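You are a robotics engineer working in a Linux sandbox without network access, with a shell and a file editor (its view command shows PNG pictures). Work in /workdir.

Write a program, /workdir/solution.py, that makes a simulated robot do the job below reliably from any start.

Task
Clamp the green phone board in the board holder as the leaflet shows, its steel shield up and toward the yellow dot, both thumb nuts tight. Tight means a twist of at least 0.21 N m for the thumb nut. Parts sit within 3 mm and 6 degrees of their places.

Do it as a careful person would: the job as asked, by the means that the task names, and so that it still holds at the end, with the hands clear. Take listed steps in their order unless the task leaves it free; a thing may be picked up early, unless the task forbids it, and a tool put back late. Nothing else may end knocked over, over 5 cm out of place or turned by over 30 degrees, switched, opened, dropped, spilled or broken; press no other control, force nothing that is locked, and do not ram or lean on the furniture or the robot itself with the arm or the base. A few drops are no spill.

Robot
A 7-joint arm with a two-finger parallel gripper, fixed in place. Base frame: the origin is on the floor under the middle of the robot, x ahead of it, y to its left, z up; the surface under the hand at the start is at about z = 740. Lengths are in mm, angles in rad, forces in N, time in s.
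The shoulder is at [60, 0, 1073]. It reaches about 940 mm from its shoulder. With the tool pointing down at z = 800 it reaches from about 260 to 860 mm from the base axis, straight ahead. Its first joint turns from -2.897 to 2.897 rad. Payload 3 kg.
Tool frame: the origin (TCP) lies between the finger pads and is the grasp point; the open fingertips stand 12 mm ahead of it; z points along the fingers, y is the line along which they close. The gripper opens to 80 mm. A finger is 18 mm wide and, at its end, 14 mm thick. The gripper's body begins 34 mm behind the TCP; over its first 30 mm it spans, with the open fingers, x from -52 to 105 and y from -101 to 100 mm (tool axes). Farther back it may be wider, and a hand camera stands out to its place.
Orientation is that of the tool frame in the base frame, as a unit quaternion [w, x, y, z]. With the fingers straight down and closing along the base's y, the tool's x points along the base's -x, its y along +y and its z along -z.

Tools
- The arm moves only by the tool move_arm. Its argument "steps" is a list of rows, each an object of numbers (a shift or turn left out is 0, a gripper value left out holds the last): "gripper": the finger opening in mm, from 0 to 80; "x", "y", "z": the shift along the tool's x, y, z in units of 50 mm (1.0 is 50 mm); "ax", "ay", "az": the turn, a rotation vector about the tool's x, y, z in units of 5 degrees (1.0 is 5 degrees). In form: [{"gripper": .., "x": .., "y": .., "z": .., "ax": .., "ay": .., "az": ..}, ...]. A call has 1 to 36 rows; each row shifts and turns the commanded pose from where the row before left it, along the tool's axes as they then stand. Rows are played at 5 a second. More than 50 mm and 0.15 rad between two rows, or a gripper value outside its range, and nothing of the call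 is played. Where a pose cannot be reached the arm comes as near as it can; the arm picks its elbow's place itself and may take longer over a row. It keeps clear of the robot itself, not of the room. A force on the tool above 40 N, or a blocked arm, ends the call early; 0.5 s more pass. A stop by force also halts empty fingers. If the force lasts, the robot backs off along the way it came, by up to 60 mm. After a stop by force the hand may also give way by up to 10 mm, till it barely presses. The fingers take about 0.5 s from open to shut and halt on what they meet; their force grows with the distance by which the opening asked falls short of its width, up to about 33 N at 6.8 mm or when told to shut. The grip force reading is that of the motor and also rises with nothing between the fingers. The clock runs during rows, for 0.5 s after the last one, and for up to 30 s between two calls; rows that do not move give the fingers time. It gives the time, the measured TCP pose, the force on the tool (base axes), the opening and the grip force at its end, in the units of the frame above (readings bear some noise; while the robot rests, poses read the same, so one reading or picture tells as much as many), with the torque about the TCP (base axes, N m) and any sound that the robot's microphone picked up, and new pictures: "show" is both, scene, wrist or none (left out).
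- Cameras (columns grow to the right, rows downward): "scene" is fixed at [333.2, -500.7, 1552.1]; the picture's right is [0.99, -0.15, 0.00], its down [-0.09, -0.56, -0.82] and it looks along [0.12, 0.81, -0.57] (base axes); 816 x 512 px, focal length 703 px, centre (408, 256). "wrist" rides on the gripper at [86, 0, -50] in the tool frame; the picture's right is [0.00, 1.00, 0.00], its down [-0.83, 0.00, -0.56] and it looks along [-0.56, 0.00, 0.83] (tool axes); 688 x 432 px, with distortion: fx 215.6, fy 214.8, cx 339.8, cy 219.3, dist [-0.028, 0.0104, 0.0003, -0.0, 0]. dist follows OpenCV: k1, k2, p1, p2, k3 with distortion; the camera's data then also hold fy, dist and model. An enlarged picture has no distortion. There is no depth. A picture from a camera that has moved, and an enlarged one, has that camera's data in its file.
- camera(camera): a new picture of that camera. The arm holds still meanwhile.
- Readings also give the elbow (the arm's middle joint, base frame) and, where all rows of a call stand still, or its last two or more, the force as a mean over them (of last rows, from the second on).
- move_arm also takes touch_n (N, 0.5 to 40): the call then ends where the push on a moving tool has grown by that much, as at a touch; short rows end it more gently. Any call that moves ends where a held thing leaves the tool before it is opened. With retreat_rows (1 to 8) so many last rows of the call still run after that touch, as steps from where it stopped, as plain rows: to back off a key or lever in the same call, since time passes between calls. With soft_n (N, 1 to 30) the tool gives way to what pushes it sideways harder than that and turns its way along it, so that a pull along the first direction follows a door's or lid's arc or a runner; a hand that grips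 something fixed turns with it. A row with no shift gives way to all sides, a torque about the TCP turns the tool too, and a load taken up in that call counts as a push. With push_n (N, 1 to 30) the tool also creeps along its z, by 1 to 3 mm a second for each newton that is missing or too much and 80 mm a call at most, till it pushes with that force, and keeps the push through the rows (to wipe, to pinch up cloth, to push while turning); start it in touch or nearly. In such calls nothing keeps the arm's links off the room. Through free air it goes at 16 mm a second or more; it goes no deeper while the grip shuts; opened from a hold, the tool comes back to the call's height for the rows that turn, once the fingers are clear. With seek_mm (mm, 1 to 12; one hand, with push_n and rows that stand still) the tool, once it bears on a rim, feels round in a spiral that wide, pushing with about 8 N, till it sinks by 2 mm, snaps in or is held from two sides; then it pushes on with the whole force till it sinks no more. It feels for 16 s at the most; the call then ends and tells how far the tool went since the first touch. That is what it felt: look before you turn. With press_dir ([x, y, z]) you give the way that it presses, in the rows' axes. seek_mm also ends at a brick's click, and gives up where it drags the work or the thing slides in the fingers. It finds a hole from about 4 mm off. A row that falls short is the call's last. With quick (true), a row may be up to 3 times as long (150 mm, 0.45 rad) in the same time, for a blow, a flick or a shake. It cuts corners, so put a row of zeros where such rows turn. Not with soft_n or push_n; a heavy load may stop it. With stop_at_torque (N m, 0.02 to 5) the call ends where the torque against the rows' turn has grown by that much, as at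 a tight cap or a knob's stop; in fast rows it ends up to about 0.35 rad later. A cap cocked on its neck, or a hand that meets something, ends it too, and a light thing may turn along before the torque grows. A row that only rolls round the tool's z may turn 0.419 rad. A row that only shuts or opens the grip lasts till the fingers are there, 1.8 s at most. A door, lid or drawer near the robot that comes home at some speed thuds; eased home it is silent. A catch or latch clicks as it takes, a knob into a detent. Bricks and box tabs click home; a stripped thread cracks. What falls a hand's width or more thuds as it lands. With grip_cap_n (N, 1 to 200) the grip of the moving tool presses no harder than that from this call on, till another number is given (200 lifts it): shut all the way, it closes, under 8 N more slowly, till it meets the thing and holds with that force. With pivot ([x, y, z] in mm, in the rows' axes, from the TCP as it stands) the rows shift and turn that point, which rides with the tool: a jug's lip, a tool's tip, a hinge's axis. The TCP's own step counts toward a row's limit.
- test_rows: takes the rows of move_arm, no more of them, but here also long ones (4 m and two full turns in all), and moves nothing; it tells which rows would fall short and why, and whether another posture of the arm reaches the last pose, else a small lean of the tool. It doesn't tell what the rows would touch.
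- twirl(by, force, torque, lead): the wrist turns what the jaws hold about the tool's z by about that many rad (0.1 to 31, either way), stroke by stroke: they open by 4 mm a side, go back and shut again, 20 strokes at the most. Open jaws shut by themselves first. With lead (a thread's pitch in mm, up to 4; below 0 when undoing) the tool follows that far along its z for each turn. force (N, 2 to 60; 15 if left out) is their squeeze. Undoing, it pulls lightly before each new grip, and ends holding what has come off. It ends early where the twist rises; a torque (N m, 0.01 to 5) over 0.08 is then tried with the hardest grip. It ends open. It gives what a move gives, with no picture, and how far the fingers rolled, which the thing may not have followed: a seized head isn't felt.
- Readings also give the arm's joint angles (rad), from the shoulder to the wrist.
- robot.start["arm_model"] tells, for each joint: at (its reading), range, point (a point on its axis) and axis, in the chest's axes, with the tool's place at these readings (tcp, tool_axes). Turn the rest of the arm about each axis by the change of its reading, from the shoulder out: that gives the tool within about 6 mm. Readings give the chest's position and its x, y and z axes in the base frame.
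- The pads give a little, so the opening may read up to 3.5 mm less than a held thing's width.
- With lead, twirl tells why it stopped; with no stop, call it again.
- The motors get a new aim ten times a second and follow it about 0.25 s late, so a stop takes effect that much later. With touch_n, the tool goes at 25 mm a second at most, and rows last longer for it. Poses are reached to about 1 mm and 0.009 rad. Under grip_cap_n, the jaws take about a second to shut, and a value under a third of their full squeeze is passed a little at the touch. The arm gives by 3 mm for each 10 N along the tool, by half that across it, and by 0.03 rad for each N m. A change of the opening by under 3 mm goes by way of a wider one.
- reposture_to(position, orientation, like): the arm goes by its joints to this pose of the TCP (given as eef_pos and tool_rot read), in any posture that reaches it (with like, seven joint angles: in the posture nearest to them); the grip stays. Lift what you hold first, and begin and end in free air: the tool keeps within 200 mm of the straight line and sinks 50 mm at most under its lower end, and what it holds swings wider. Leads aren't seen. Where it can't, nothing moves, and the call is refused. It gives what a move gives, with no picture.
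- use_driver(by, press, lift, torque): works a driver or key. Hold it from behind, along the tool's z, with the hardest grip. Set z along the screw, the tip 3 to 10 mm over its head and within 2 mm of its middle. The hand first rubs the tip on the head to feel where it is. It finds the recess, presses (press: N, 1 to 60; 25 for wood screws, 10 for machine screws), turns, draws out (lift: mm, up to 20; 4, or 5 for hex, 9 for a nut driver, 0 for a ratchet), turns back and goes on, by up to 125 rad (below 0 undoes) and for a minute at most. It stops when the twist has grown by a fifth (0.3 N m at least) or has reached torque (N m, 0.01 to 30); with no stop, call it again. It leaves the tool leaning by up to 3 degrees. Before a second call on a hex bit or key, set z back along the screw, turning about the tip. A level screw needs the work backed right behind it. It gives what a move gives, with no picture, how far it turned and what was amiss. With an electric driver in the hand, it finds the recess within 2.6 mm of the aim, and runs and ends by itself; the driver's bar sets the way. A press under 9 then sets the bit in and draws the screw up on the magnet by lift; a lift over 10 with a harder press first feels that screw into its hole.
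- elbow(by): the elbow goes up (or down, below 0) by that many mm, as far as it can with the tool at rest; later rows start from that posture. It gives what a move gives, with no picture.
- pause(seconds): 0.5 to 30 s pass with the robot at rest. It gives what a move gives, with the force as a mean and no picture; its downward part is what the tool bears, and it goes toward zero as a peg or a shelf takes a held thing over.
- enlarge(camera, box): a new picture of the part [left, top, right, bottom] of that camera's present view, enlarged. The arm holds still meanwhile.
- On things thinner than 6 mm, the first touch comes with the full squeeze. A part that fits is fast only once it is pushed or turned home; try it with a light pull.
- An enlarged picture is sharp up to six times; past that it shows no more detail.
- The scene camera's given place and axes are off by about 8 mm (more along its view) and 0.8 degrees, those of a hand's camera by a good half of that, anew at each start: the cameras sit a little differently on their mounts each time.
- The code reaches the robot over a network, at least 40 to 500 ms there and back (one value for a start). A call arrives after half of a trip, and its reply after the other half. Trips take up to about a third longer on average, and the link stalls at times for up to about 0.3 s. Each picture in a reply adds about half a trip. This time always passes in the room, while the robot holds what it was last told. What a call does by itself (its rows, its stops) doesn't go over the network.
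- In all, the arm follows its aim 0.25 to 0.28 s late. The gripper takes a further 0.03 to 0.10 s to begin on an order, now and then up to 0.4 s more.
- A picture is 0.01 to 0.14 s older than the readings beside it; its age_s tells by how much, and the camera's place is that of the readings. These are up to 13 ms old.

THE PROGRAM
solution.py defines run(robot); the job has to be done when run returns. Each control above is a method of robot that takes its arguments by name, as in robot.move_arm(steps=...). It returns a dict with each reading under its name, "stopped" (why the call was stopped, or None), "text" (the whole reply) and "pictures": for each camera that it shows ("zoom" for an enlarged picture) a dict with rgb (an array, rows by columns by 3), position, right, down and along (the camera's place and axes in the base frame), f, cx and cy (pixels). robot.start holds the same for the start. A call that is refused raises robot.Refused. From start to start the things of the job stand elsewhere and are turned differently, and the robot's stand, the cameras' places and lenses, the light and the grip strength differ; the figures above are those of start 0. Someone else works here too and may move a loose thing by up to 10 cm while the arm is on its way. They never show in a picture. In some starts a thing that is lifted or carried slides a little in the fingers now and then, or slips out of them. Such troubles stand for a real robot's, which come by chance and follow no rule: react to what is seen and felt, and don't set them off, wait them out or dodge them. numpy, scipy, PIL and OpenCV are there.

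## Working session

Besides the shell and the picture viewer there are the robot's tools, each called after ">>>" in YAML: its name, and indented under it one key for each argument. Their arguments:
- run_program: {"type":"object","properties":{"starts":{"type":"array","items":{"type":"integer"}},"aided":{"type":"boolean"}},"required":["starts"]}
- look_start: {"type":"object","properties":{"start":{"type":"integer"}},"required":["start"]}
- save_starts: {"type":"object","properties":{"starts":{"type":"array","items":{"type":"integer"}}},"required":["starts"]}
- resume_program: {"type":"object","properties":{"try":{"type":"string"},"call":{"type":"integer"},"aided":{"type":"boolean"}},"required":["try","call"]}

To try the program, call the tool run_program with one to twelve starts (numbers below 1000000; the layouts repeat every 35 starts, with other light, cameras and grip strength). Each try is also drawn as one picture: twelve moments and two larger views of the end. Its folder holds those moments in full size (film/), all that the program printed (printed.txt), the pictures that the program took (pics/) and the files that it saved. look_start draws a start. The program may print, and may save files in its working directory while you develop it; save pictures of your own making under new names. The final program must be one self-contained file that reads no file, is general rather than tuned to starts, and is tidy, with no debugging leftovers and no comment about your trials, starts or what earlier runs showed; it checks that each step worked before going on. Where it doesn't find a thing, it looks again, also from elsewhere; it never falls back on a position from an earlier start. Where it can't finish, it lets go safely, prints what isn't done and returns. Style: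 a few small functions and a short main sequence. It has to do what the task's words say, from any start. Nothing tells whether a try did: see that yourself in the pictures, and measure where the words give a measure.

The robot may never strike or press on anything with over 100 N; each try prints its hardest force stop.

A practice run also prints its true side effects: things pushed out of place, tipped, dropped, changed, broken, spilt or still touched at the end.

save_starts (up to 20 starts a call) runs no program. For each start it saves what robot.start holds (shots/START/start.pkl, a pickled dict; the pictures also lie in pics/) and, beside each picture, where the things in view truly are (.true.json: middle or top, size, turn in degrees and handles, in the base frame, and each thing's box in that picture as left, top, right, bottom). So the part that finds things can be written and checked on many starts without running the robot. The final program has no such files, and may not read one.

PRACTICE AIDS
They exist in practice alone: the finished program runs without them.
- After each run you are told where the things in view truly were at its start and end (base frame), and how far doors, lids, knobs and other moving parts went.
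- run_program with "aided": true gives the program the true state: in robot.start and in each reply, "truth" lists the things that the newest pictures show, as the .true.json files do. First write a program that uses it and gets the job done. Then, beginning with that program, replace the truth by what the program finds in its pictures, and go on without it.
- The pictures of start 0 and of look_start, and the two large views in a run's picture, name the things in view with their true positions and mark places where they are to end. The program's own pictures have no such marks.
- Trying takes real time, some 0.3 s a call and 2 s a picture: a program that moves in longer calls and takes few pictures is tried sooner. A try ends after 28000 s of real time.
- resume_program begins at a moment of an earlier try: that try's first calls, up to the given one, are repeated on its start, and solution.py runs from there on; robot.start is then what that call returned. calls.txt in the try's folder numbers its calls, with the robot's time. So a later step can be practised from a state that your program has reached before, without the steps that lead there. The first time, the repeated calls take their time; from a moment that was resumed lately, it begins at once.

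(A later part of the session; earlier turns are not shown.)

```bash
cd /workdir && wc -l src/* && cat src/a_geom.py src/b_view.py src/c_shape.py src/c_things.py
```

```text
   60 src/a_geom.py
   85 src/b_view.py
   90 src/c_shape.py
   41 src/c_things.py
   92 src/d_fit.py
  117 src/e_arm.py
  170 src/f_bench.py
   76 src/g_plan.py
  127 src/h_hand.py
   37 src/i_nut.py
  895 total
import functools
import itertools
from typing import NamedTuple

import cv2
import numpy as np
from scipy.spatial.transform import Rotation

TABLE_Z = 740.0
SHOULDER = np.array([60.0, 0.0, 1073.0])


# ---------------------------------------------------------------- poses (4 x 4, mm)

def pose(shift=(0, 0, 0), turn=(0, 0, 0)):
    T = np.eye(4)
    T[:3, :3] = Rotation.from_rotvec(turn).as_matrix()
    T[:3, 3] = shift
    return T


def flat(x=0.0, y=0.0, z=0.0, yaw=0.0):
    return pose((x, y, z), (0, 0, yaw))


def inv(T):
    return np.linalg.inv(T)


def apply(T, points):
    return np.asarray(points) @ T[:3, :3].T + T[:3, 3]


def turn_of(T):
    return Rotation.from_matrix(T[:3, :3]).as_rotvec()


def yaw_of(T):
    return np.arctan2(T[1, 0], T[0, 0])


def tilt_of(T):
    return np.arccos(np.clip(T[2, 2], -1, 1))


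def apart(A, B):
    return np.linalg.norm(A[:3, 3] - B[:3, 3])


def raised(T, height):
    return flat(z=height) @ T


def unit(v):
    return v / np.maximum(np.linalg.norm(v, axis=-1, keepdims=True), 1e-9)


CAMERA_IN_TOOL = pose((86.2, 0, -51.6), (0, -0.597, 0)) @ flat(yaw=np.pi / 2)


# ---------------------------------------------------------------- pictures

class View:
    """A picture with its camera; mount corrects the camera's reported pose."""

    def __init__(self, picture, mount=np.eye(4), opening=80):
        self.picture, self.mount, self.opening = picture, mount, opening
        self.reported = np.eye(4)
        axes = np.column_stack([picture["right"], picture["down"], picture["along"]])
        self.reported[:3, :3] = Rotation.from_matrix(axes).as_matrix()
        self.reported[:3, 3] = picture["position"]
        self.image = (picture["rgb"].astype(np.float32) / 128) ** 2.2 + 0.04
        self.size = np.array(self.image.shape[1::-1])

    @property
    def camera(self):
        return self.reported @ self.mount

    def project(self, points):
        p = self.picture
        local = apply(inv(self.camera), points)
        x, y = np.moveaxis(local[..., :2] / np.maximum(local[..., 2:], 1e-3), -1, 0)
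        k1, k2, p1, p2, k3 = p.get("dist", np.zeros(5))
        r2 = np.minimum(x * x + y * y, 9)
        radial = 1 + r2 * (k1 + r2 * (k2 + r2 * k3))
        x, y = x * radial + 2 * p1 * x * y + p2 * (r2 + 2 * x * x), y * radial + 2 * p2 * x * y + p1 * (r2 + 2 * y * y)
        return np.stack([p["f"] * x + p["cx"], p.get("fy", p["f"]) * y + p["cy"]], -1)

    def shows(self, pixels, margin=0):
        return np.all((pixels > margin) & (pixels < self.size - margin), -1)

    def sample(self, pixels):
        at = np.clip(pixels - 0.5, -10, 10000).astype(np.float32)
        return cv2.remap(self.image, at[..., 0], at[..., 1], cv2.INTER_LINEAR, borderMode=cv2.BORDER_REPLICATE)


class TopMap:
    """A picture redrawn as seen from above at one height, sorted by colour against the table's."""

    def __init__(self, view, middle, half, z, step):
        self.z, self.step, self.corner = z, step, np.asarray(middle[:2]) - half
        ticks = np.arange(0, 2 * half, step)
        self.points = np.stack(np.broadcast_arrays(*np.meshgrid(ticks, ticks), 0), -1) + [*self.corner, z]
        pixels = view.project(self.points)
        self.seen = view.shows(pixels)
        r, g, b = np.moveaxis(np.log(view.sample(pixels)), -1, 0) / 2.2
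        greenish = self.seen & (r - g < -0.04) & (r - g > -0.45) & (b - g < 0.03) & (b - g > -0.4)
        table = [np.median(c[greenish]) if greenish.any() else 0 for c in (r - g, b - g, g)]
        red, blue, light = r - g - table[0], b - g - table[1], g - table[2]
        colours = {
            "table": (np.hypot(red, blue) < 0.1) & (light > -0.7),
            "blue": (blue > 0.36) & (blue - red > 0.42),
            "brass": (blue < -0.3) & (red > 0.1),
            "green": (red < -0.22) & (blue < 0.1),
            "grey": (red > 0.04) & (blue > 0.02) & (red + blue > 0.17) & (abs(red - blue) < 0.25),
            "black": (light < -0.45) & (red > 0.0) & (blue > 0.0) & (abs(red - blue) < 0.25)}
        near_green = cv2.blur(colours["green"].astype(np.float32), 2 * (int(70 / step),)) > 0.06
        colours["green"] = near_green & ~(colours["table"] | colours["black"] | colours["blue"])
        self.masks = {name: (mask & self.seen).astype(np.float32) for name, mask in colours.items()}

    def at(self, mask, points):
        cell = np.clip(np.round((points[..., :2] - self.corner) / self.step).astype(int), 0, len(mask) - 1)
        return mask[cell[..., 1], cell[..., 0]]

    def share(self, mask, size, yaw, ring=0.0):
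        """For each place, how much of a rectangle there (or of a ring round it) the mask covers."""
        reach = int((np.hypot(*size) / 2 + 1.5 * ring) / self.step) + 1
        x, y = np.meshgrid(*2 * [np.arange(-reach, reach + 1) * self.step])
        c, s = np.cos(yaw), np.sin(yaw)
        beyond = np.maximum(abs(c * x + s * y) - size[0] / 2, abs(c * y - s * x) - size[1] / 2)
        kernel = ((beyond > ring / 3) & (beyond < ring) if ring else beyond < 0).astype(np.float32)
        return cv2.filter2D(mask, -1, kernel / kernel.sum(), borderType=cv2.BORDER_CONSTANT)

    def rectangles(self, inside, outside, size, count, turns=24):
        """The best matches of a rectangle, as (score, pose)."""
        yaws = np.arange(turns) * np.pi / turns
        scores = np.array([self.share(inside, size, a) * self.share(outside, size, a, 9 + self.step) for a in yaws])
        best, found = scores.max(0), []
        for _ in range(count):
            row, col = np.unravel_index(best.argmax(), best.shape)
            found.append((best[row, col], flat(*self.points[row, col], yaws[scores[:, row, col].argmax()])))
            best[np.linalg.norm(self.points - self.points[row, col], axis=-1) < 0.9 * min(size)] = -1
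        return found


# ---------------------------------------------------------------- shapes

def box(x0, x1, y0, y1, z0, z1):
    return np.array([(x0, y0), (x1, y0), (x1, y1), (x0, y1)], float), z0, z1


def polygon(x, y, radius, sides, z0, z1):
    a = (np.arange(sides) + 0.5) * 2 * np.pi / sides
    return np.column_stack([x + radius * np.cos(a), y + radius * np.sin(a)]), z0, z1


class Shape:
    """Upright convex prisms. Those in `drawn`, and the level circles, give the edges sought in pictures."""

    def __init__(self, drawn=(), plain=(), circles=(), spacing=1.5, rounding=0.5, bevelled=False):
        self.bevelled = bevelled
        self.faces = [self.planes(*prism) for prism in (*drawn, *plain)]
        edges = [self.prism_edges(*prism, spacing, rounding) for prism in drawn]
        edges += [self.circle_edges(*circle) for circle in circles]
        self.edges = np.concatenate(edges) if edges else None
        self.on_circle = np.concatenate([np.full(len(e), k >= len(drawn)) for k, e in enumerate(edges)] or [[]])
        self.skin = np.concatenate([self.prism_edges(*prism, np.ptp(prism[0]) ** 0.5 / 2, 0)[:, 0] for prism in (*drawn, *plain)])
        self.low, self.high = self.skin.min(0), self.skin.max(0)
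        self.size = self.high - self.low
        self.corners = np.array(list(itertools.product(*zip(self.low, self.high))))

    @staticmethod
    def planes(outline, z0, z1):
        along = unit(np.roll(outline, -1, 0) - outline)
        normals = np.column_stack([along[:, 1], -along[:, 0], 0 * along[:, 0]])
        return np.vstack([normals, (0, 0, 1), (0, 0, -1)]), np.r_[(normals[:, :2] * outline).sum(1), z1, -z0]

    @classmethod
    def prism_edges(cls, outline, z0, z1, spacing, rounding):
        """Rows of (point, direction, normal of one face, normal of the other)."""
        normals, rows = cls.planes(outline, z0, z1)[0], []
        for k, (a, b) in enumerate(zip(outline, np.roll(outline, -1, 0))):
            lines = [((*a, z1), (*b, z1), normals[-2]), ((*a, z0), (*b, z0), normals[-1])]
            if rounding < 1:
                lines.append(((*a, z0), (*a, z1), normals[(k - 1) % len(outline)]))
            for start, end, other in lines:
                span = np.subtract(end, start)
                length = np.linalg.norm(span)
                rows += [(start + span * s / length, span / length, normals[k], other)
                         for s in np.linspace(rounding, length - rounding, int(length / spacing) + 2)]
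        return np.array(rows)

    @staticmethod
    def circle_edges(x, y, z, radius):
        angles = np.arange(28) * 2 * np.pi / 28
        return np.array([((x + radius * c, y + radius * s, z), (-s, c, 0), (0, 0, 1), (0, 0, 1))
                         for c, s in zip(np.cos(angles), np.sin(angles))])

    def distance(self, points):
        return np.min([(points @ normals.T - offsets).max(-1) for normals, offsets in self.faces], 0)

    def hides(self, points, eye, grown):
        hidden = np.zeros(len(points), bool)
        for normals, offsets in self.faces:
            rate = (eye - points) @ normals.T
            cross = (offsets + grown - points @ normals.T) / np.where(abs(rate) < 1e-9, 1e-9, rate)
            enter, leave = np.where(rate < 0, cross, 0).max(1), np.where(rate < 0, 1, cross).min(1)
            hidden |= np.maximum(enter, 0) < np.minimum(leave, 1)
        return hidden


class Thing(NamedTuple):
    shape: Shape
    T: np.ndarray


def gap(a, b):
    """The room between two things, below zero where they overlap."""
    a_in_b = inv(b.T) @ a.T
    corners = apply(a_in_b, a.shape.corners)
    coarse = np.maximum(corners.min(0) - b.shape.high, b.shape.low - corners.max(0)).max()
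    if coarse > 20:
        return coarse
    return min(b.shape.distance(apply(a_in_b, a.shape.skin)).min(), a.shape.distance(apply(inv(a_in_b), b.shape.skin)).min())


@functools.cache
def hand_shape(opening):
    w = opening / 2
    fingers = [box(-x, x, *sorted((side * (w + y0), side * (w + y1))), z0, z1) for side in (-1, 1) for x, y0, y1, z0, z1 in
               ((9, 0, 14.7, -6, 12), (9.5, 7, 21, -15, -6), (10.5, 10, 26, -34, -15))]
    body = [box(-30, 30, -104, 104, -130, -32), box(-55, -30, -18, 18, -85, -39), box(-50, 50, -50, 50, -260, -100)]
    return Shape(plain=fingers + body), Shape(plain=fingers + body + [box(30, 108, -17, 17, -95, -32)])


# ---------------------------------------------------------------- the holder and its parts

class Part(Shape):
    """A loose part. grips: (heading, width, places along the pads); bites: how far below top the fingertips reach;
    lookalikes: turns that look the same from afar; entry: its height over the base where it starts into its seat."""

    def __init__(self, name, colour, lookalikes, grips, top, bites, entry, **shape):
        super().__init__(**shape)
        self.name, self.colour, self.lookalikes = name, colour, np.radians(lookalikes)
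        self.grips, self.top, self.bites, self.entry = grips, top, bites, entry


def both_ways(heading, width, places):
    return [(heading + turn, width, places) for turn in (0, np.pi)]


BASE_Z, STUD_X, STUD_TOP = TABLE_Z + 12, 72.0, 35.0
BASE = Shape([box(-111.8, 111.8, -39.85, 39.85, -12, -0.2)],
             [polygon(side * x, 0, r, 6, 0, h) for side in (-1, 1) for x, r, h in ((STUD_X, 3.3, STUD_TOP), (88, 2.8, 24))],
             [(x, y, 0.3, 2.7) for x in (-104.3, 104.3) for y in (-32, 32)], spacing=3, rounding=4, bevelled=True)
STAND = Shape([box(-44, 44, -33, 33, 0, 3)], [box(x - 4, x + 4, -30, 30, 3, 12) for x in (-34, 34)], spacing=2.5, rounding=2)
LEAFLET = Shape(plain=[box(-330, 330, -7, 150, 0, 310)])

BLOCK = Part("jaw block", "blue", (0, 90, 180, 270),
             both_ways(0, 57.8, (0, 6, -6, 12, -12, 17, -17)) + both_ways(np.pi / 2, 50, (0, 7, -7, 14, -14, 20, -20)),
             top=12.1, bites=(9.5, 6.5), entry=STUD_TOP,
             drawn=[box(-14.5, 25, -28.9, 28.9, 0, 13.6), box(-25, -14.5, -28.9, 28.9, 0, 12.1)],
             plain=[box(x0, x1, *sorted((side * y, side * 28.9)), 12, 18) for side in (-1, 1) for x0, x1, y in ((-25, -14.5, 25.5), (-14.5, -10, 15))],
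             circles=[(2, 0, 13.6, 3.35), (18, 0, 13.6, 2.85)])
BOARD = Part("phone board", "green", (0, 180), both_ways(0, 50, (0, 7, -7, 14, -14, 22, -22, 30, -30, 40, -40)),
             top=1.6, bites=(7, 4, 1.5), entry=18,
             drawn=[box(-55, 55, -25, 25, 1.3, 1.6), box(-39.9, -8.2, -19.8, 19.9, 1.6, 4.4), box(0, 15, -1.9, 13, 1.6, 3),
                    box(24.1, 38, 6.1, 18.9, 1.6, 5.5), box(22.1, 39.9, -19.9, -4.1, 1.6, 3.7)],
             plain=[box(-55, 55, -25, 25, 0, 1.3)], spacing=2.5)
BAR = Part("clamp bar", "black", (0, 180), both_ways(0, 23.8, (0, 4, -4, 8, -8, 13, -13, 18, -18)) + both_ways(np.pi / 2, 47.8, (0, 5, -5, 9, -9)),
           top=8, bites=(6.5, 4), entry=STUD_TOP,
           drawn=[box(-23.9, 23.9, -11.9, 11.9, 0, 8)], circles=[(2, 0, 8, 3.35), (18, 0, 8, 2.85)], rounding=3)
NUT = Part("thumb nut", "brass", (0, 10, 20), [(k * np.pi / 6, 27, (0,)) for k in range(12)], top=14, bites=(9,), entry=STUD_TOP,
           drawn=[polygon(0, 0, 14, 12, 5, 13.9)], plain=[polygon(0, 0, 6, 6, 0, 5)], circles=[(0, 0, 14, 3.35)], rounding=0.9)
```

```bash
cd /workdir && cat src/d_fit.py src/e_arm.py src/f_bench.py
```

```text
# ---------------------------------------------------------------- fitting shapes to pictures

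class Fit(NamedTuple):
    T: np.ndarray
    outline: float      # share of the visible edges that the picture shows
    circles: float      # the same for holes and marks
    mount: np.ndarray


def visible_edges(view, shape, T, others):
    eye = apply(inv(T), view.camera[:3, 3])
    points = shape.edges[:, 0]
    facing = np.einsum("nk,nfk->nf", unit(eye - points), shape.edges[:, 2:])
    keep = (facing.max(1) > 0.05) & view.shows(view.project(apply(T, points)), 4) & ~shape.hides(points, eye, -0.1)
    if shape.bevelled:
        keep &= shape.on_circle | ((facing[:, 0] < 0.05) & (points[:, 2] > shape.low[2]))
    hand = Thing(hand_shape(view.opening)[0], view.reported @ inv(CAMERA_IN_TOOL))
    for other in (*others, hand):
        there = inv(other.T) @ T
        keep &= ~other.shape.hides(apply(there, points), apply(there, eye), 0.4)
    return keep


def edge_candidates(view, points, directions, reach):
    """Across each projected edge point, the four best steps in colour: their offsets (mm) and strengths."""
    pixels = view.project(points)
    along = unit(view.project(points + 0.1 * directions) - pixels)
    across = along[:, ::-1] * [-1, 1]
    scale = view.picture["f"] / apply(inv(view.camera), points)[:, 2]
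    step = np.maximum(reach * scale / 24, 0.3)
    line = pixels[:, None] + (np.arange(-26, 27) * step[:, None])[..., None] * across[:, None]
    half = (np.maximum(step, 0.9)[:, None] * across)[:, None]
    left, right = (sum(view.sample(line + k * along[:, None] + side * half) for k in (-2, -1, 0, 1, 2)) for side in (-1, 1))
    g = np.linalg.norm((right - left) / (right + left).mean(1, keepdims=True), axis=-1)
    before, middle, after = g[:, :-2], g[:, 1:-1], g[:, 2:]
    peaks = np.where((middle > before) & (middle >= after), middle, 0)
    offsets = np.arange(-25, 26) + 0.5 * (before - after) / np.minimum(before - 2 * middle + after, -1e-6)
    best = np.argsort(-peaks, axis=1)[:, :4]
    peaks = np.take_along_axis(peaks, best, 1)
    strengths = peaks ** 2 / (peaks ** 2 + 0.07 ** 2) * (0.6 + 0.4 * peaks / (peaks[:, :1] + 1e-6))
    return pixels, across / scale[:, None], np.take_along_axis(offsets, best, 1) * (step / scale)[:, None], strengths, scale


def agreement(offsets, strengths, predicted, tolerance):
    """For each trial and edge point, the best candidate's weight and its offset."""
    weights = strengths * np.exp(-0.5 * ((offsets - predicted[..., None]) / tolerance[:, None]) ** 2)
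    best = weights.argmax(-1)[..., None]
    return np.take_along_axis(weights, best, -1)[..., 0], np.take_along_axis(np.broadcast_to(offsets, weights.shape), best, -1)[..., 0]


def fit(shape, T, views, spread, reaches, others=(), mount_spread=None):
    """Moves a shape from T till its edges lie on the pictures'. spread: how far off T may be (3 shifts, 3 turns, own axes)."""
    spread = np.r_[spread, mount_spread] if mount_spread is not None else np.array(spread, float)
    mount, x, random = views[0].mount, np.zeros(len(spread)), np.random.default_rng(0)

    def placed(x):
        v = x * spread
        if len(v) > 6:
            for view in views:
                view.mount = mount @ pose(v[6:9], v[9:])
        return T @ pose(v[:3], v[3:6])

    for level, reach in enumerate(reaches):
        rows = []
        for view in views:
            now = placed(x)
            keep = visible_edges(view, shape, now, others)
            if keep.sum() < 12:
                continue
            points = shape.edges[keep, 0]
            pixels, across, offsets, strengths, scale = edge_candidates(view, apply(now, points), shape.edges[keep, 1] @ now[:3, :3].T, reach)
            slopes = [((view.project(apply(placed(x + 0.01 * e), points)) - pixels) * across).sum(1) * 100 for e in np.eye(len(x))]
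            rows.append((np.transpose(slopes), offsets, strengths, scale, shape.on_circle[keep]))
        if not rows:
            return Fit(placed(0 * x), 0.0, 0.0, mount)
        slopes, offsets, strengths, scale, on_circle = map(np.concatenate, zip(*rows))
        trials = np.zeros((1, len(x)))
        if level == 0:
            scatter = np.minimum(1, 0.4 * reach / (np.sqrt((slopes ** 2).mean(0)) + 1e-9))
            trials = np.vstack([trials, random.normal(size=(40, len(x))) * scatter])
        for share in (0.3, 0.2, 0.14, 0.1, 0.1):
            tolerance = np.maximum(share * reach, 0.8 / scale)
            weights, targets = agreement(offsets, strengths, trials @ slopes.T, tolerance)
            trust = weights / (4 * tolerance ** 2)
            normal = (slopes.T * trust[:, None]) @ slopes + np.eye(len(x))
            trials = np.linalg.solve(normal, ((trust * targets) @ slopes - x)[..., None])[..., 0]
        best = trials[(weights.sum(1) - 0.5 * ((x + trials) ** 2).sum(1)).argmax()]
        x = x + best
    met = agreement(offsets, strengths, slopes @ best, np.maximum(0.3, 1.2 / scale))[0]
    return Fit(placed(x), met[~on_circle].sum() / max((~on_circle).sum(), 20), met[on_circle].sum() / max(on_circle.sum(), 14), views[0].mount)


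# ---------------------------------------------------------------- the arm

class Trouble(Exception):
    """A step did not work out."""


def hand_pose(position, heading, pitch=0.0, roll=0.0):
    """The tool pointing down, its camera looking along heading; a pitch above zero swings the fingers toward the camera."""
    return flat(*position, heading) @ pose(turn=(0, np.pi, 0)) @ pose(turn=(0, pitch, 0)) @ pose(turn=(roll, 0, 0))


def bearing(point):
    return np.arctan2(*(point[:2] - SHOULDER[:2])[::-1])


def wrist_turn(T):
    """How far the last joint stands from the middle of its range."""
    return (yaw_of(T) - bearing(apply(T, (0, 0, -207))) - np.pi / 4) % (2 * np.pi) - np.pi


def reachable(T, spare=0.0):
    x, y, z = apply(inv(T), SHOULDER)
    return 300 < np.hypot(z + 207, np.hypot(x, y) - 88) < 713 - spare and abs(wrist_turn(T)) < 2.68


def within_reach(T):
    """The pose, drawn toward the robot as far as the arm needs."""
    for _ in range(30):
        if not reachable(T, 10):
            T = pose(apply(flat(yaw=bearing(T[:3, 3])), (-10, 0, 0))) @ T
    return T


def path(A, B, step):
    """Poses on the straight way from A to B, turning the way round that the wrist allows."""
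    swing = wrist_turn(B) - wrist_turn(A) + bearing(apply(B, (0, 0, -207))) - bearing(apply(A, (0, 0, -207)))
    lean = turn_of(inv(flat(yaw=swing) @ A) @ B)
    count = int(max(apart(A, B) / step, (abs(swing) + np.linalg.norm(lean)) / 0.135)) + 1
    poses = []
    for t in np.linspace(0, 1, count + 1):
        poses.append(flat(yaw=t * swing) @ A @ pose(turn=t * lean))
        poses[-1][:3, 3] = (1 - t) * A[:3, 3] + t * B[:3, 3]
    return poses


def rows_along(poses):
    steps = [inv(a) @ b for a, b in zip(poses, poses[1:])]
    return [dict(zip(("x", "y", "z", "ax", "ay", "az"), map(float, (*s[:3, 3] / 50, *np.degrees(turn_of(s)) / 5)))) for s in steps]


class Arm:
    """The robot's calls in terms of tool poses, reckoned in the frame of the hand camera's readings."""

    def __init__(self, robot):
        self.robot, self.mount, self.offset = robot, np.eye(4), np.zeros(3)
        self.note(robot.start)

    def note(self, reply):
        w, x, y, z = reply["tool_rot"]
        self.reply, self.opening = reply, reply["gripper_width"]
        self.T = pose(reply["eef_pos"] + self.offset, Rotation.from_quat((x, y, z, w)).as_rotvec())
        return reply["stopped"]

    def play(self, rows, **options):
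        """Plays rows of any number; returns why they were stopped, or None."""
        for first in range(0, len(rows), 36):
            if self.note(self.robot.move_arm(steps=rows[first:first + 36], **options)):
                return self.reply["stopped"]
        return None

    def move(self, *targets, step=40):
        poses = [self.T]
        for target in targets:
            poses += path(poses[-1], target, step)[1:]
        stopped = self.play(rows_along(poses) + [{"z": 0.0}] * 2)
        if stopped or apart(self.T, targets[-1]) > 8:
            raise Trouble(f"the arm did not get to its pose ({stopped})")

    def settle(self, target):
        """Goes to a pose close by, and corrects till it is met."""
        for _ in range(5):
            self.move(target)
            if apart(self.T, target) < 0.35:
                return

    def feel(self, target, force, step=4):
        """Goes toward the target till something pushes back; returns how far it fell short."""
        self.play(rows_along(path(self.T, target, step)), touch_n=force)
        return apart(self.T, target)

    def grip(self, opening):
        self.play([{"gripper": float(opening)}, {"z": 0.0}])

    def look(self, points=None):
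        """A picture from the hand camera, enlarged round the given points if there are any."""
        if points is None:
            picture = self.robot.camera(camera="wrist")["pictures"]["wrist"]
        else:
            lens = View(self.robot.start["pictures"]["wrist"], self.mount)
            lens.reported = self.T @ CAMERA_IN_TOOL
            pixels = np.clip(lens.project(points), 0, lens.size)
            half = max(*(np.ptp(pixels, axis=0) / lens.size / 2 + 0.012), 1 / 12) * lens.size
            middle = np.clip((pixels.min(0) + pixels.max(0)) / 2, half, lens.size - half)
            frame = np.clip([middle - half, middle + half], 0, lens.size)
            picture = self.robot.enlarge(camera="wrist", box=[int(v) for v in frame.flat])["pictures"]["zoom"]
        view = View(picture, self.mount, round(self.opening))
        self.T = view.reported @ inv(CAMERA_IN_TOOL)
        self.offset = self.T[:3, 3] - self.reply["eef_pos"]
        return view


def viewpoint(point, heading, height, back, pitch=0.0, roll=0.0):
    """The tool pose that puts the camera so high above a point and so far back from it."""
    T = hand_pose(apply(flat(*point, heading), (-back, 0, height)), heading, pitch, roll)
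    return T @ pose(-CAMERA_IN_TOOL[:3, 3])


# ---------------------------------------------------------------- finding things

CLEAR_Z = TABLE_Z + 92
LOOKOUTS = ((0, 0, 0), (130, -30, 0.5), (-130, -30, -0.5), (0, -120, 0.9))    # shift and turn from the base
BASE_VIEWS = ((-1.0, 125, 70, 0, 0), (0.2, 190, 90, 0, 0.3), (1.2, 210, 0, 0.45, 0), (2.1, 125, 70, 0, 0), (3.2, 190, 60, 0, -0.3))
LYING = (4, 4, 0.01, 1e-4, 1e-4, 0.1)
ANYHOW = (5, 5, 5, 0.12, 0.12, 0.1)


def merit(found):
    return found.outline + found.circles


def convincing(part, found):
    return found.outline > 0.5 and found.circles > 0.45 if part.on_circle.any() else found.outline > 0.64


def around(thing, margin):
    """The corners of a box with a margin round a thing."""
    shape = thing.shape
    return apply(thing.T, shape.corners + margin * np.sign(shape.corners - shape.corners.mean(0)) * [1, 1, 0.3])


def lookout(base, x=0, y=0, turn=0):
    return within_reach(viewpoint(apply(base, (x, y, 0)), yaw_of(base) + np.pi / 2 + turn, 370, 110, 0.26))


def facing_robot(T):
    return T if (T - pose(SHOULDER))[:2, 3] @ T[:2, 1] > 0 else T @ flat(yaw=np.pi)


def find_base(arm):
    """Looks for the holder's plate with the scene camera, and then at each likely place with the hand camera."""
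    for _ in range(3):
        top = TopMap(View(arm.robot.camera(camera="scene")["pictures"]["scene"]), SHOULDER, 950, BASE_Z, 4)
        for _, guess in top.rectangles(top.masks["grey"], top.masks["table"], BASE.size[:2], 3, 36):
            arm.move(raised(arm.T, max(0, TABLE_Z + 330 - arm.T[2, 3])), lookout(facing_robot(guess)))
            near = TopMap(arm.look(), guess[:3, 3], 230, BASE_Z, 2)
            guess = facing_robot(near.rectangles(near.masks["grey"], 1 - near.masks["grey"], BASE.size[:2], 1, 60)[0][1])
            view = arm.look(around(Thing(BASE, guess), 25))
            found = fit_base(guess, [view])
            if found.outline > 0.6 and found.circles > 0.3:
                return found, view
    raise Trouble("the board holder is not to be seen")


def fit_base(T, views):
    return fit(BASE, T, views, (8, 8, 0.01, 1e-5, 1e-5, 0.03), (12, 6, 3, 1.5, 1.2), mount_spread=(3, 3, 9, 0.009, 0.009, 0.009))


def measure_base(arm):
    """Views the plate from all sides: that gives its pose and how the hand camera sits on its mount."""
    found, view = find_base(arm)
    views, middle = [view], found.T[:3, 3]
    for heading, *stance in BASE_VIEWS:
        arm.mount = found.mount
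        arm.move(within_reach(viewpoint(middle, bearing(middle) + heading, *stance)))
        views.append(arm.look(around(Thing(BASE, found.T), 15)))
        found = fit_base(found.T, views)
    if found.outline < 0.65:
        raise Trouble("the views of the board holder do not agree")
    arm.mount = found.mount
    return found.T


def find_leaflet(view, base):
    """The leaflet leans back from the straight edge where the table's colour ends behind the holder."""
    top = TopMap(view, base[:3, 3], 420, TABLE_Z, 2)
    strip = np.stack(np.meshgrid(np.arange(-150, 151, 6), np.arange(2, 30, 3), 0), -1).reshape(-1, 3)
    edges = [base @ flat(0, y, -12, turn) for y in range(70, 340, 3) for turn in np.arange(-0.6, 0.61, 0.03)]
    edge = max(edges, key=lambda T: np.mean(top.at(top.masks["table"], apply(T, strip * [1, -1, 1])) - top.at(top.masks["table"], apply(T, strip))))
    return Thing(LEAFLET, edge @ pose(turn=(-0.42, 0, 0)))


def find_dot(view, base):
    """Toward which end of the plate the yellow dot lies: 1 or -1."""
    top = TopMap(view, base[:3, 3], 120, BASE_Z, 1)
    on_plate = apply(inv(base), top.points[top.masks["brass"] > 0])
    on_plate = on_plate[np.all(abs(on_plate[:, :2]) < (60, 37), 1)]
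    if len(on_plate) < 25:
        raise Trouble("the yellow dot is not to be seen")
    return np.sign(np.median(on_plate[:, 0]))


def recognise(part, guess, view, others):
    """The part's pose near a guess: lying flat on the table or, failing that, tilted or on top of something."""
    ray = (view.camera - guess)[:3, 3] / (view.camera - guess)[2, 3]
    level = [flat(*guess[:2, 3], TABLE_Z, yaw_of(guess) + turn) for turn in part.lookalikes]
    tilts = [pose(turn=turn) for turn in ((0, 0, 0), (0.3, 0, 0), (-0.3, 0, 0), (0, 0.15, 0), (0, -0.15, 0))]
    stages = [([pose(ray * height + shift * guess[:3, 0]) @ T @ tilt for T in level for tilt in tilts], ANYHOW)
              for height, shift in ((7, 0), (7, 15), (7, -15), (20, 0), (32, 0))]
    for starts, spread in [(level, LYING)] * (part is not BOARD) + stages:
        found = max((fit(part, T, [view], spread, (8, 4, 2, 1.2), others) for T in starts), key=merit)
        if convincing(part, found):
            return found.T
    return None


class Bench:
    """What is known to stand on the table."""

    def __init__(self, arm):
        self.arm, self.base = arm, measure_base(arm)
        self.seated, self.loose, self.stand, self.top = [], [], None, None
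        arm.move(lookout(self.base))
        self.leaflet = find_leaflet(arm.look(), self.base)
        dot = find_dot(arm.look(around(Thing(BASE, self.base), 5)), self.base)
        ends = [self.base @ flat(yaw=turn) for turn in (0, np.pi)]
        self.seats = {BLOCK: [end @ flat(STUD_X - 2) for end in ends],
                      BOARD: [ends[int(dot > 0)] @ flat(z=12.1)],
                      BAR: [end @ flat(STUD_X - 2, 0, 13.7) for end in ends],
                      NUT: [end @ flat(STUD_X, 0, 21.7) for end in ends]}

    def free_seats(self, part):
        return [T for T in self.seats[part] if not any(thing.shape is part and apart(thing.T, T) < 20 for thing in self.seated)]

    def knows(self, part, T, within):
        return any(thing.shape is part and apart(thing.T, T) < within for thing in self.things())

    def things(self, but=None):
        return [thing for thing in (Thing(BASE, self.base), self.leaflet, self.stand, *self.seated, *self.loose) if thing and thing is not but]

    def travel(self, target):
        """Goes up, across and down to a pose; turns the hand over the holder where the straight way nears the leaflet."""
        start, end = (raised(T, max(0, CLEAR_Z - T[2, 3])) for T in (self.arm.T, target))
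        hand = hand_shape(80)[1]
        room = [gap(Thing(hand, T), self.leaflet) if reachable(T) else -99 for T in path(start, end, 25)]
        if min(room) > min(15, room[0] - 2, room[-1] - 2):
            return self.arm.move(start, end, target)
        hub = apply(self.base, (0, -100, max(start[2, 3], end[2, 3]) - BASE_Z))
        self.arm.move(start, *(pose(hub, turn_of(T)) for T in (start, end)), end, target)

    def search(self, part):
        """Adds the loose parts of one kind that the last lookout shows."""
        mask, missing = self.top.masks[part.colour], len(self.free_seats(part))
        for score, guess in self.top.rectangles(mask, 1 - mask, part.size[:2], 6, 1 if part is NUT else 24):
            if missing and score > 0.45 and not self.knows(part, guess, part.size[1]):
                T = recognise(part, guess, self.arm.look(around(Thing(part, guess), 25)), self.things())
                if T is not None and not self.knows(part, T, 8):
                    self.loose.append(Thing(part, T))
                    missing -= 1

    def search_stand(self):
        """The stand on which the board lies, and which it may hide for the most part."""
        black = self.top.masks["black"]
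        for _, guess in self.top.rectangles(np.maximum(black, 0.6 * self.top.masks["green"]), 1 - black, STAND.size[:2], 3):
            view = self.arm.look(around(Thing(STAND, guess), 25))
            starts = [flat(*guess[:2, 3], TABLE_Z, yaw_of(guess)) @ flat(x, y) for x in (-12, 0, 12) for y in (-12, 0, 12)]
            found = max((fit(STAND, T, [view], LYING, (8, 4, 2), self.things()) for T in starts), key=merit)
            if found.outline > 0.5:
                return Thing(STAND, found.T)
        return None

    def survey(self, wanted):
        """Finds the loose parts afresh, from one lookout after another till the wanted kind is among them."""
        self.loose = []
        for shift in LOOKOUTS:
            self.travel(lookout(self.base, *shift))
            self.arm.grip(80)
            self.top = TopMap(self.arm.look(), apply(self.base, (0, -40, 0)), 450, TABLE_Z + 10, 2)
            before_leaflet = apply(inv(self.leaflet.T), self.top.points)[..., 1] < 0
            self.top.masks = {name: mask * before_leaflet for name, mask in self.top.masks.items()}
            for part in self.seats:
                self.search(part)
            self.stand = self.stand or self.search_stand()
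            if any(thing.shape is wanted for thing in self.loose):
                return
        raise Trouble(f"no loose {wanted.name} is to be seen")
```

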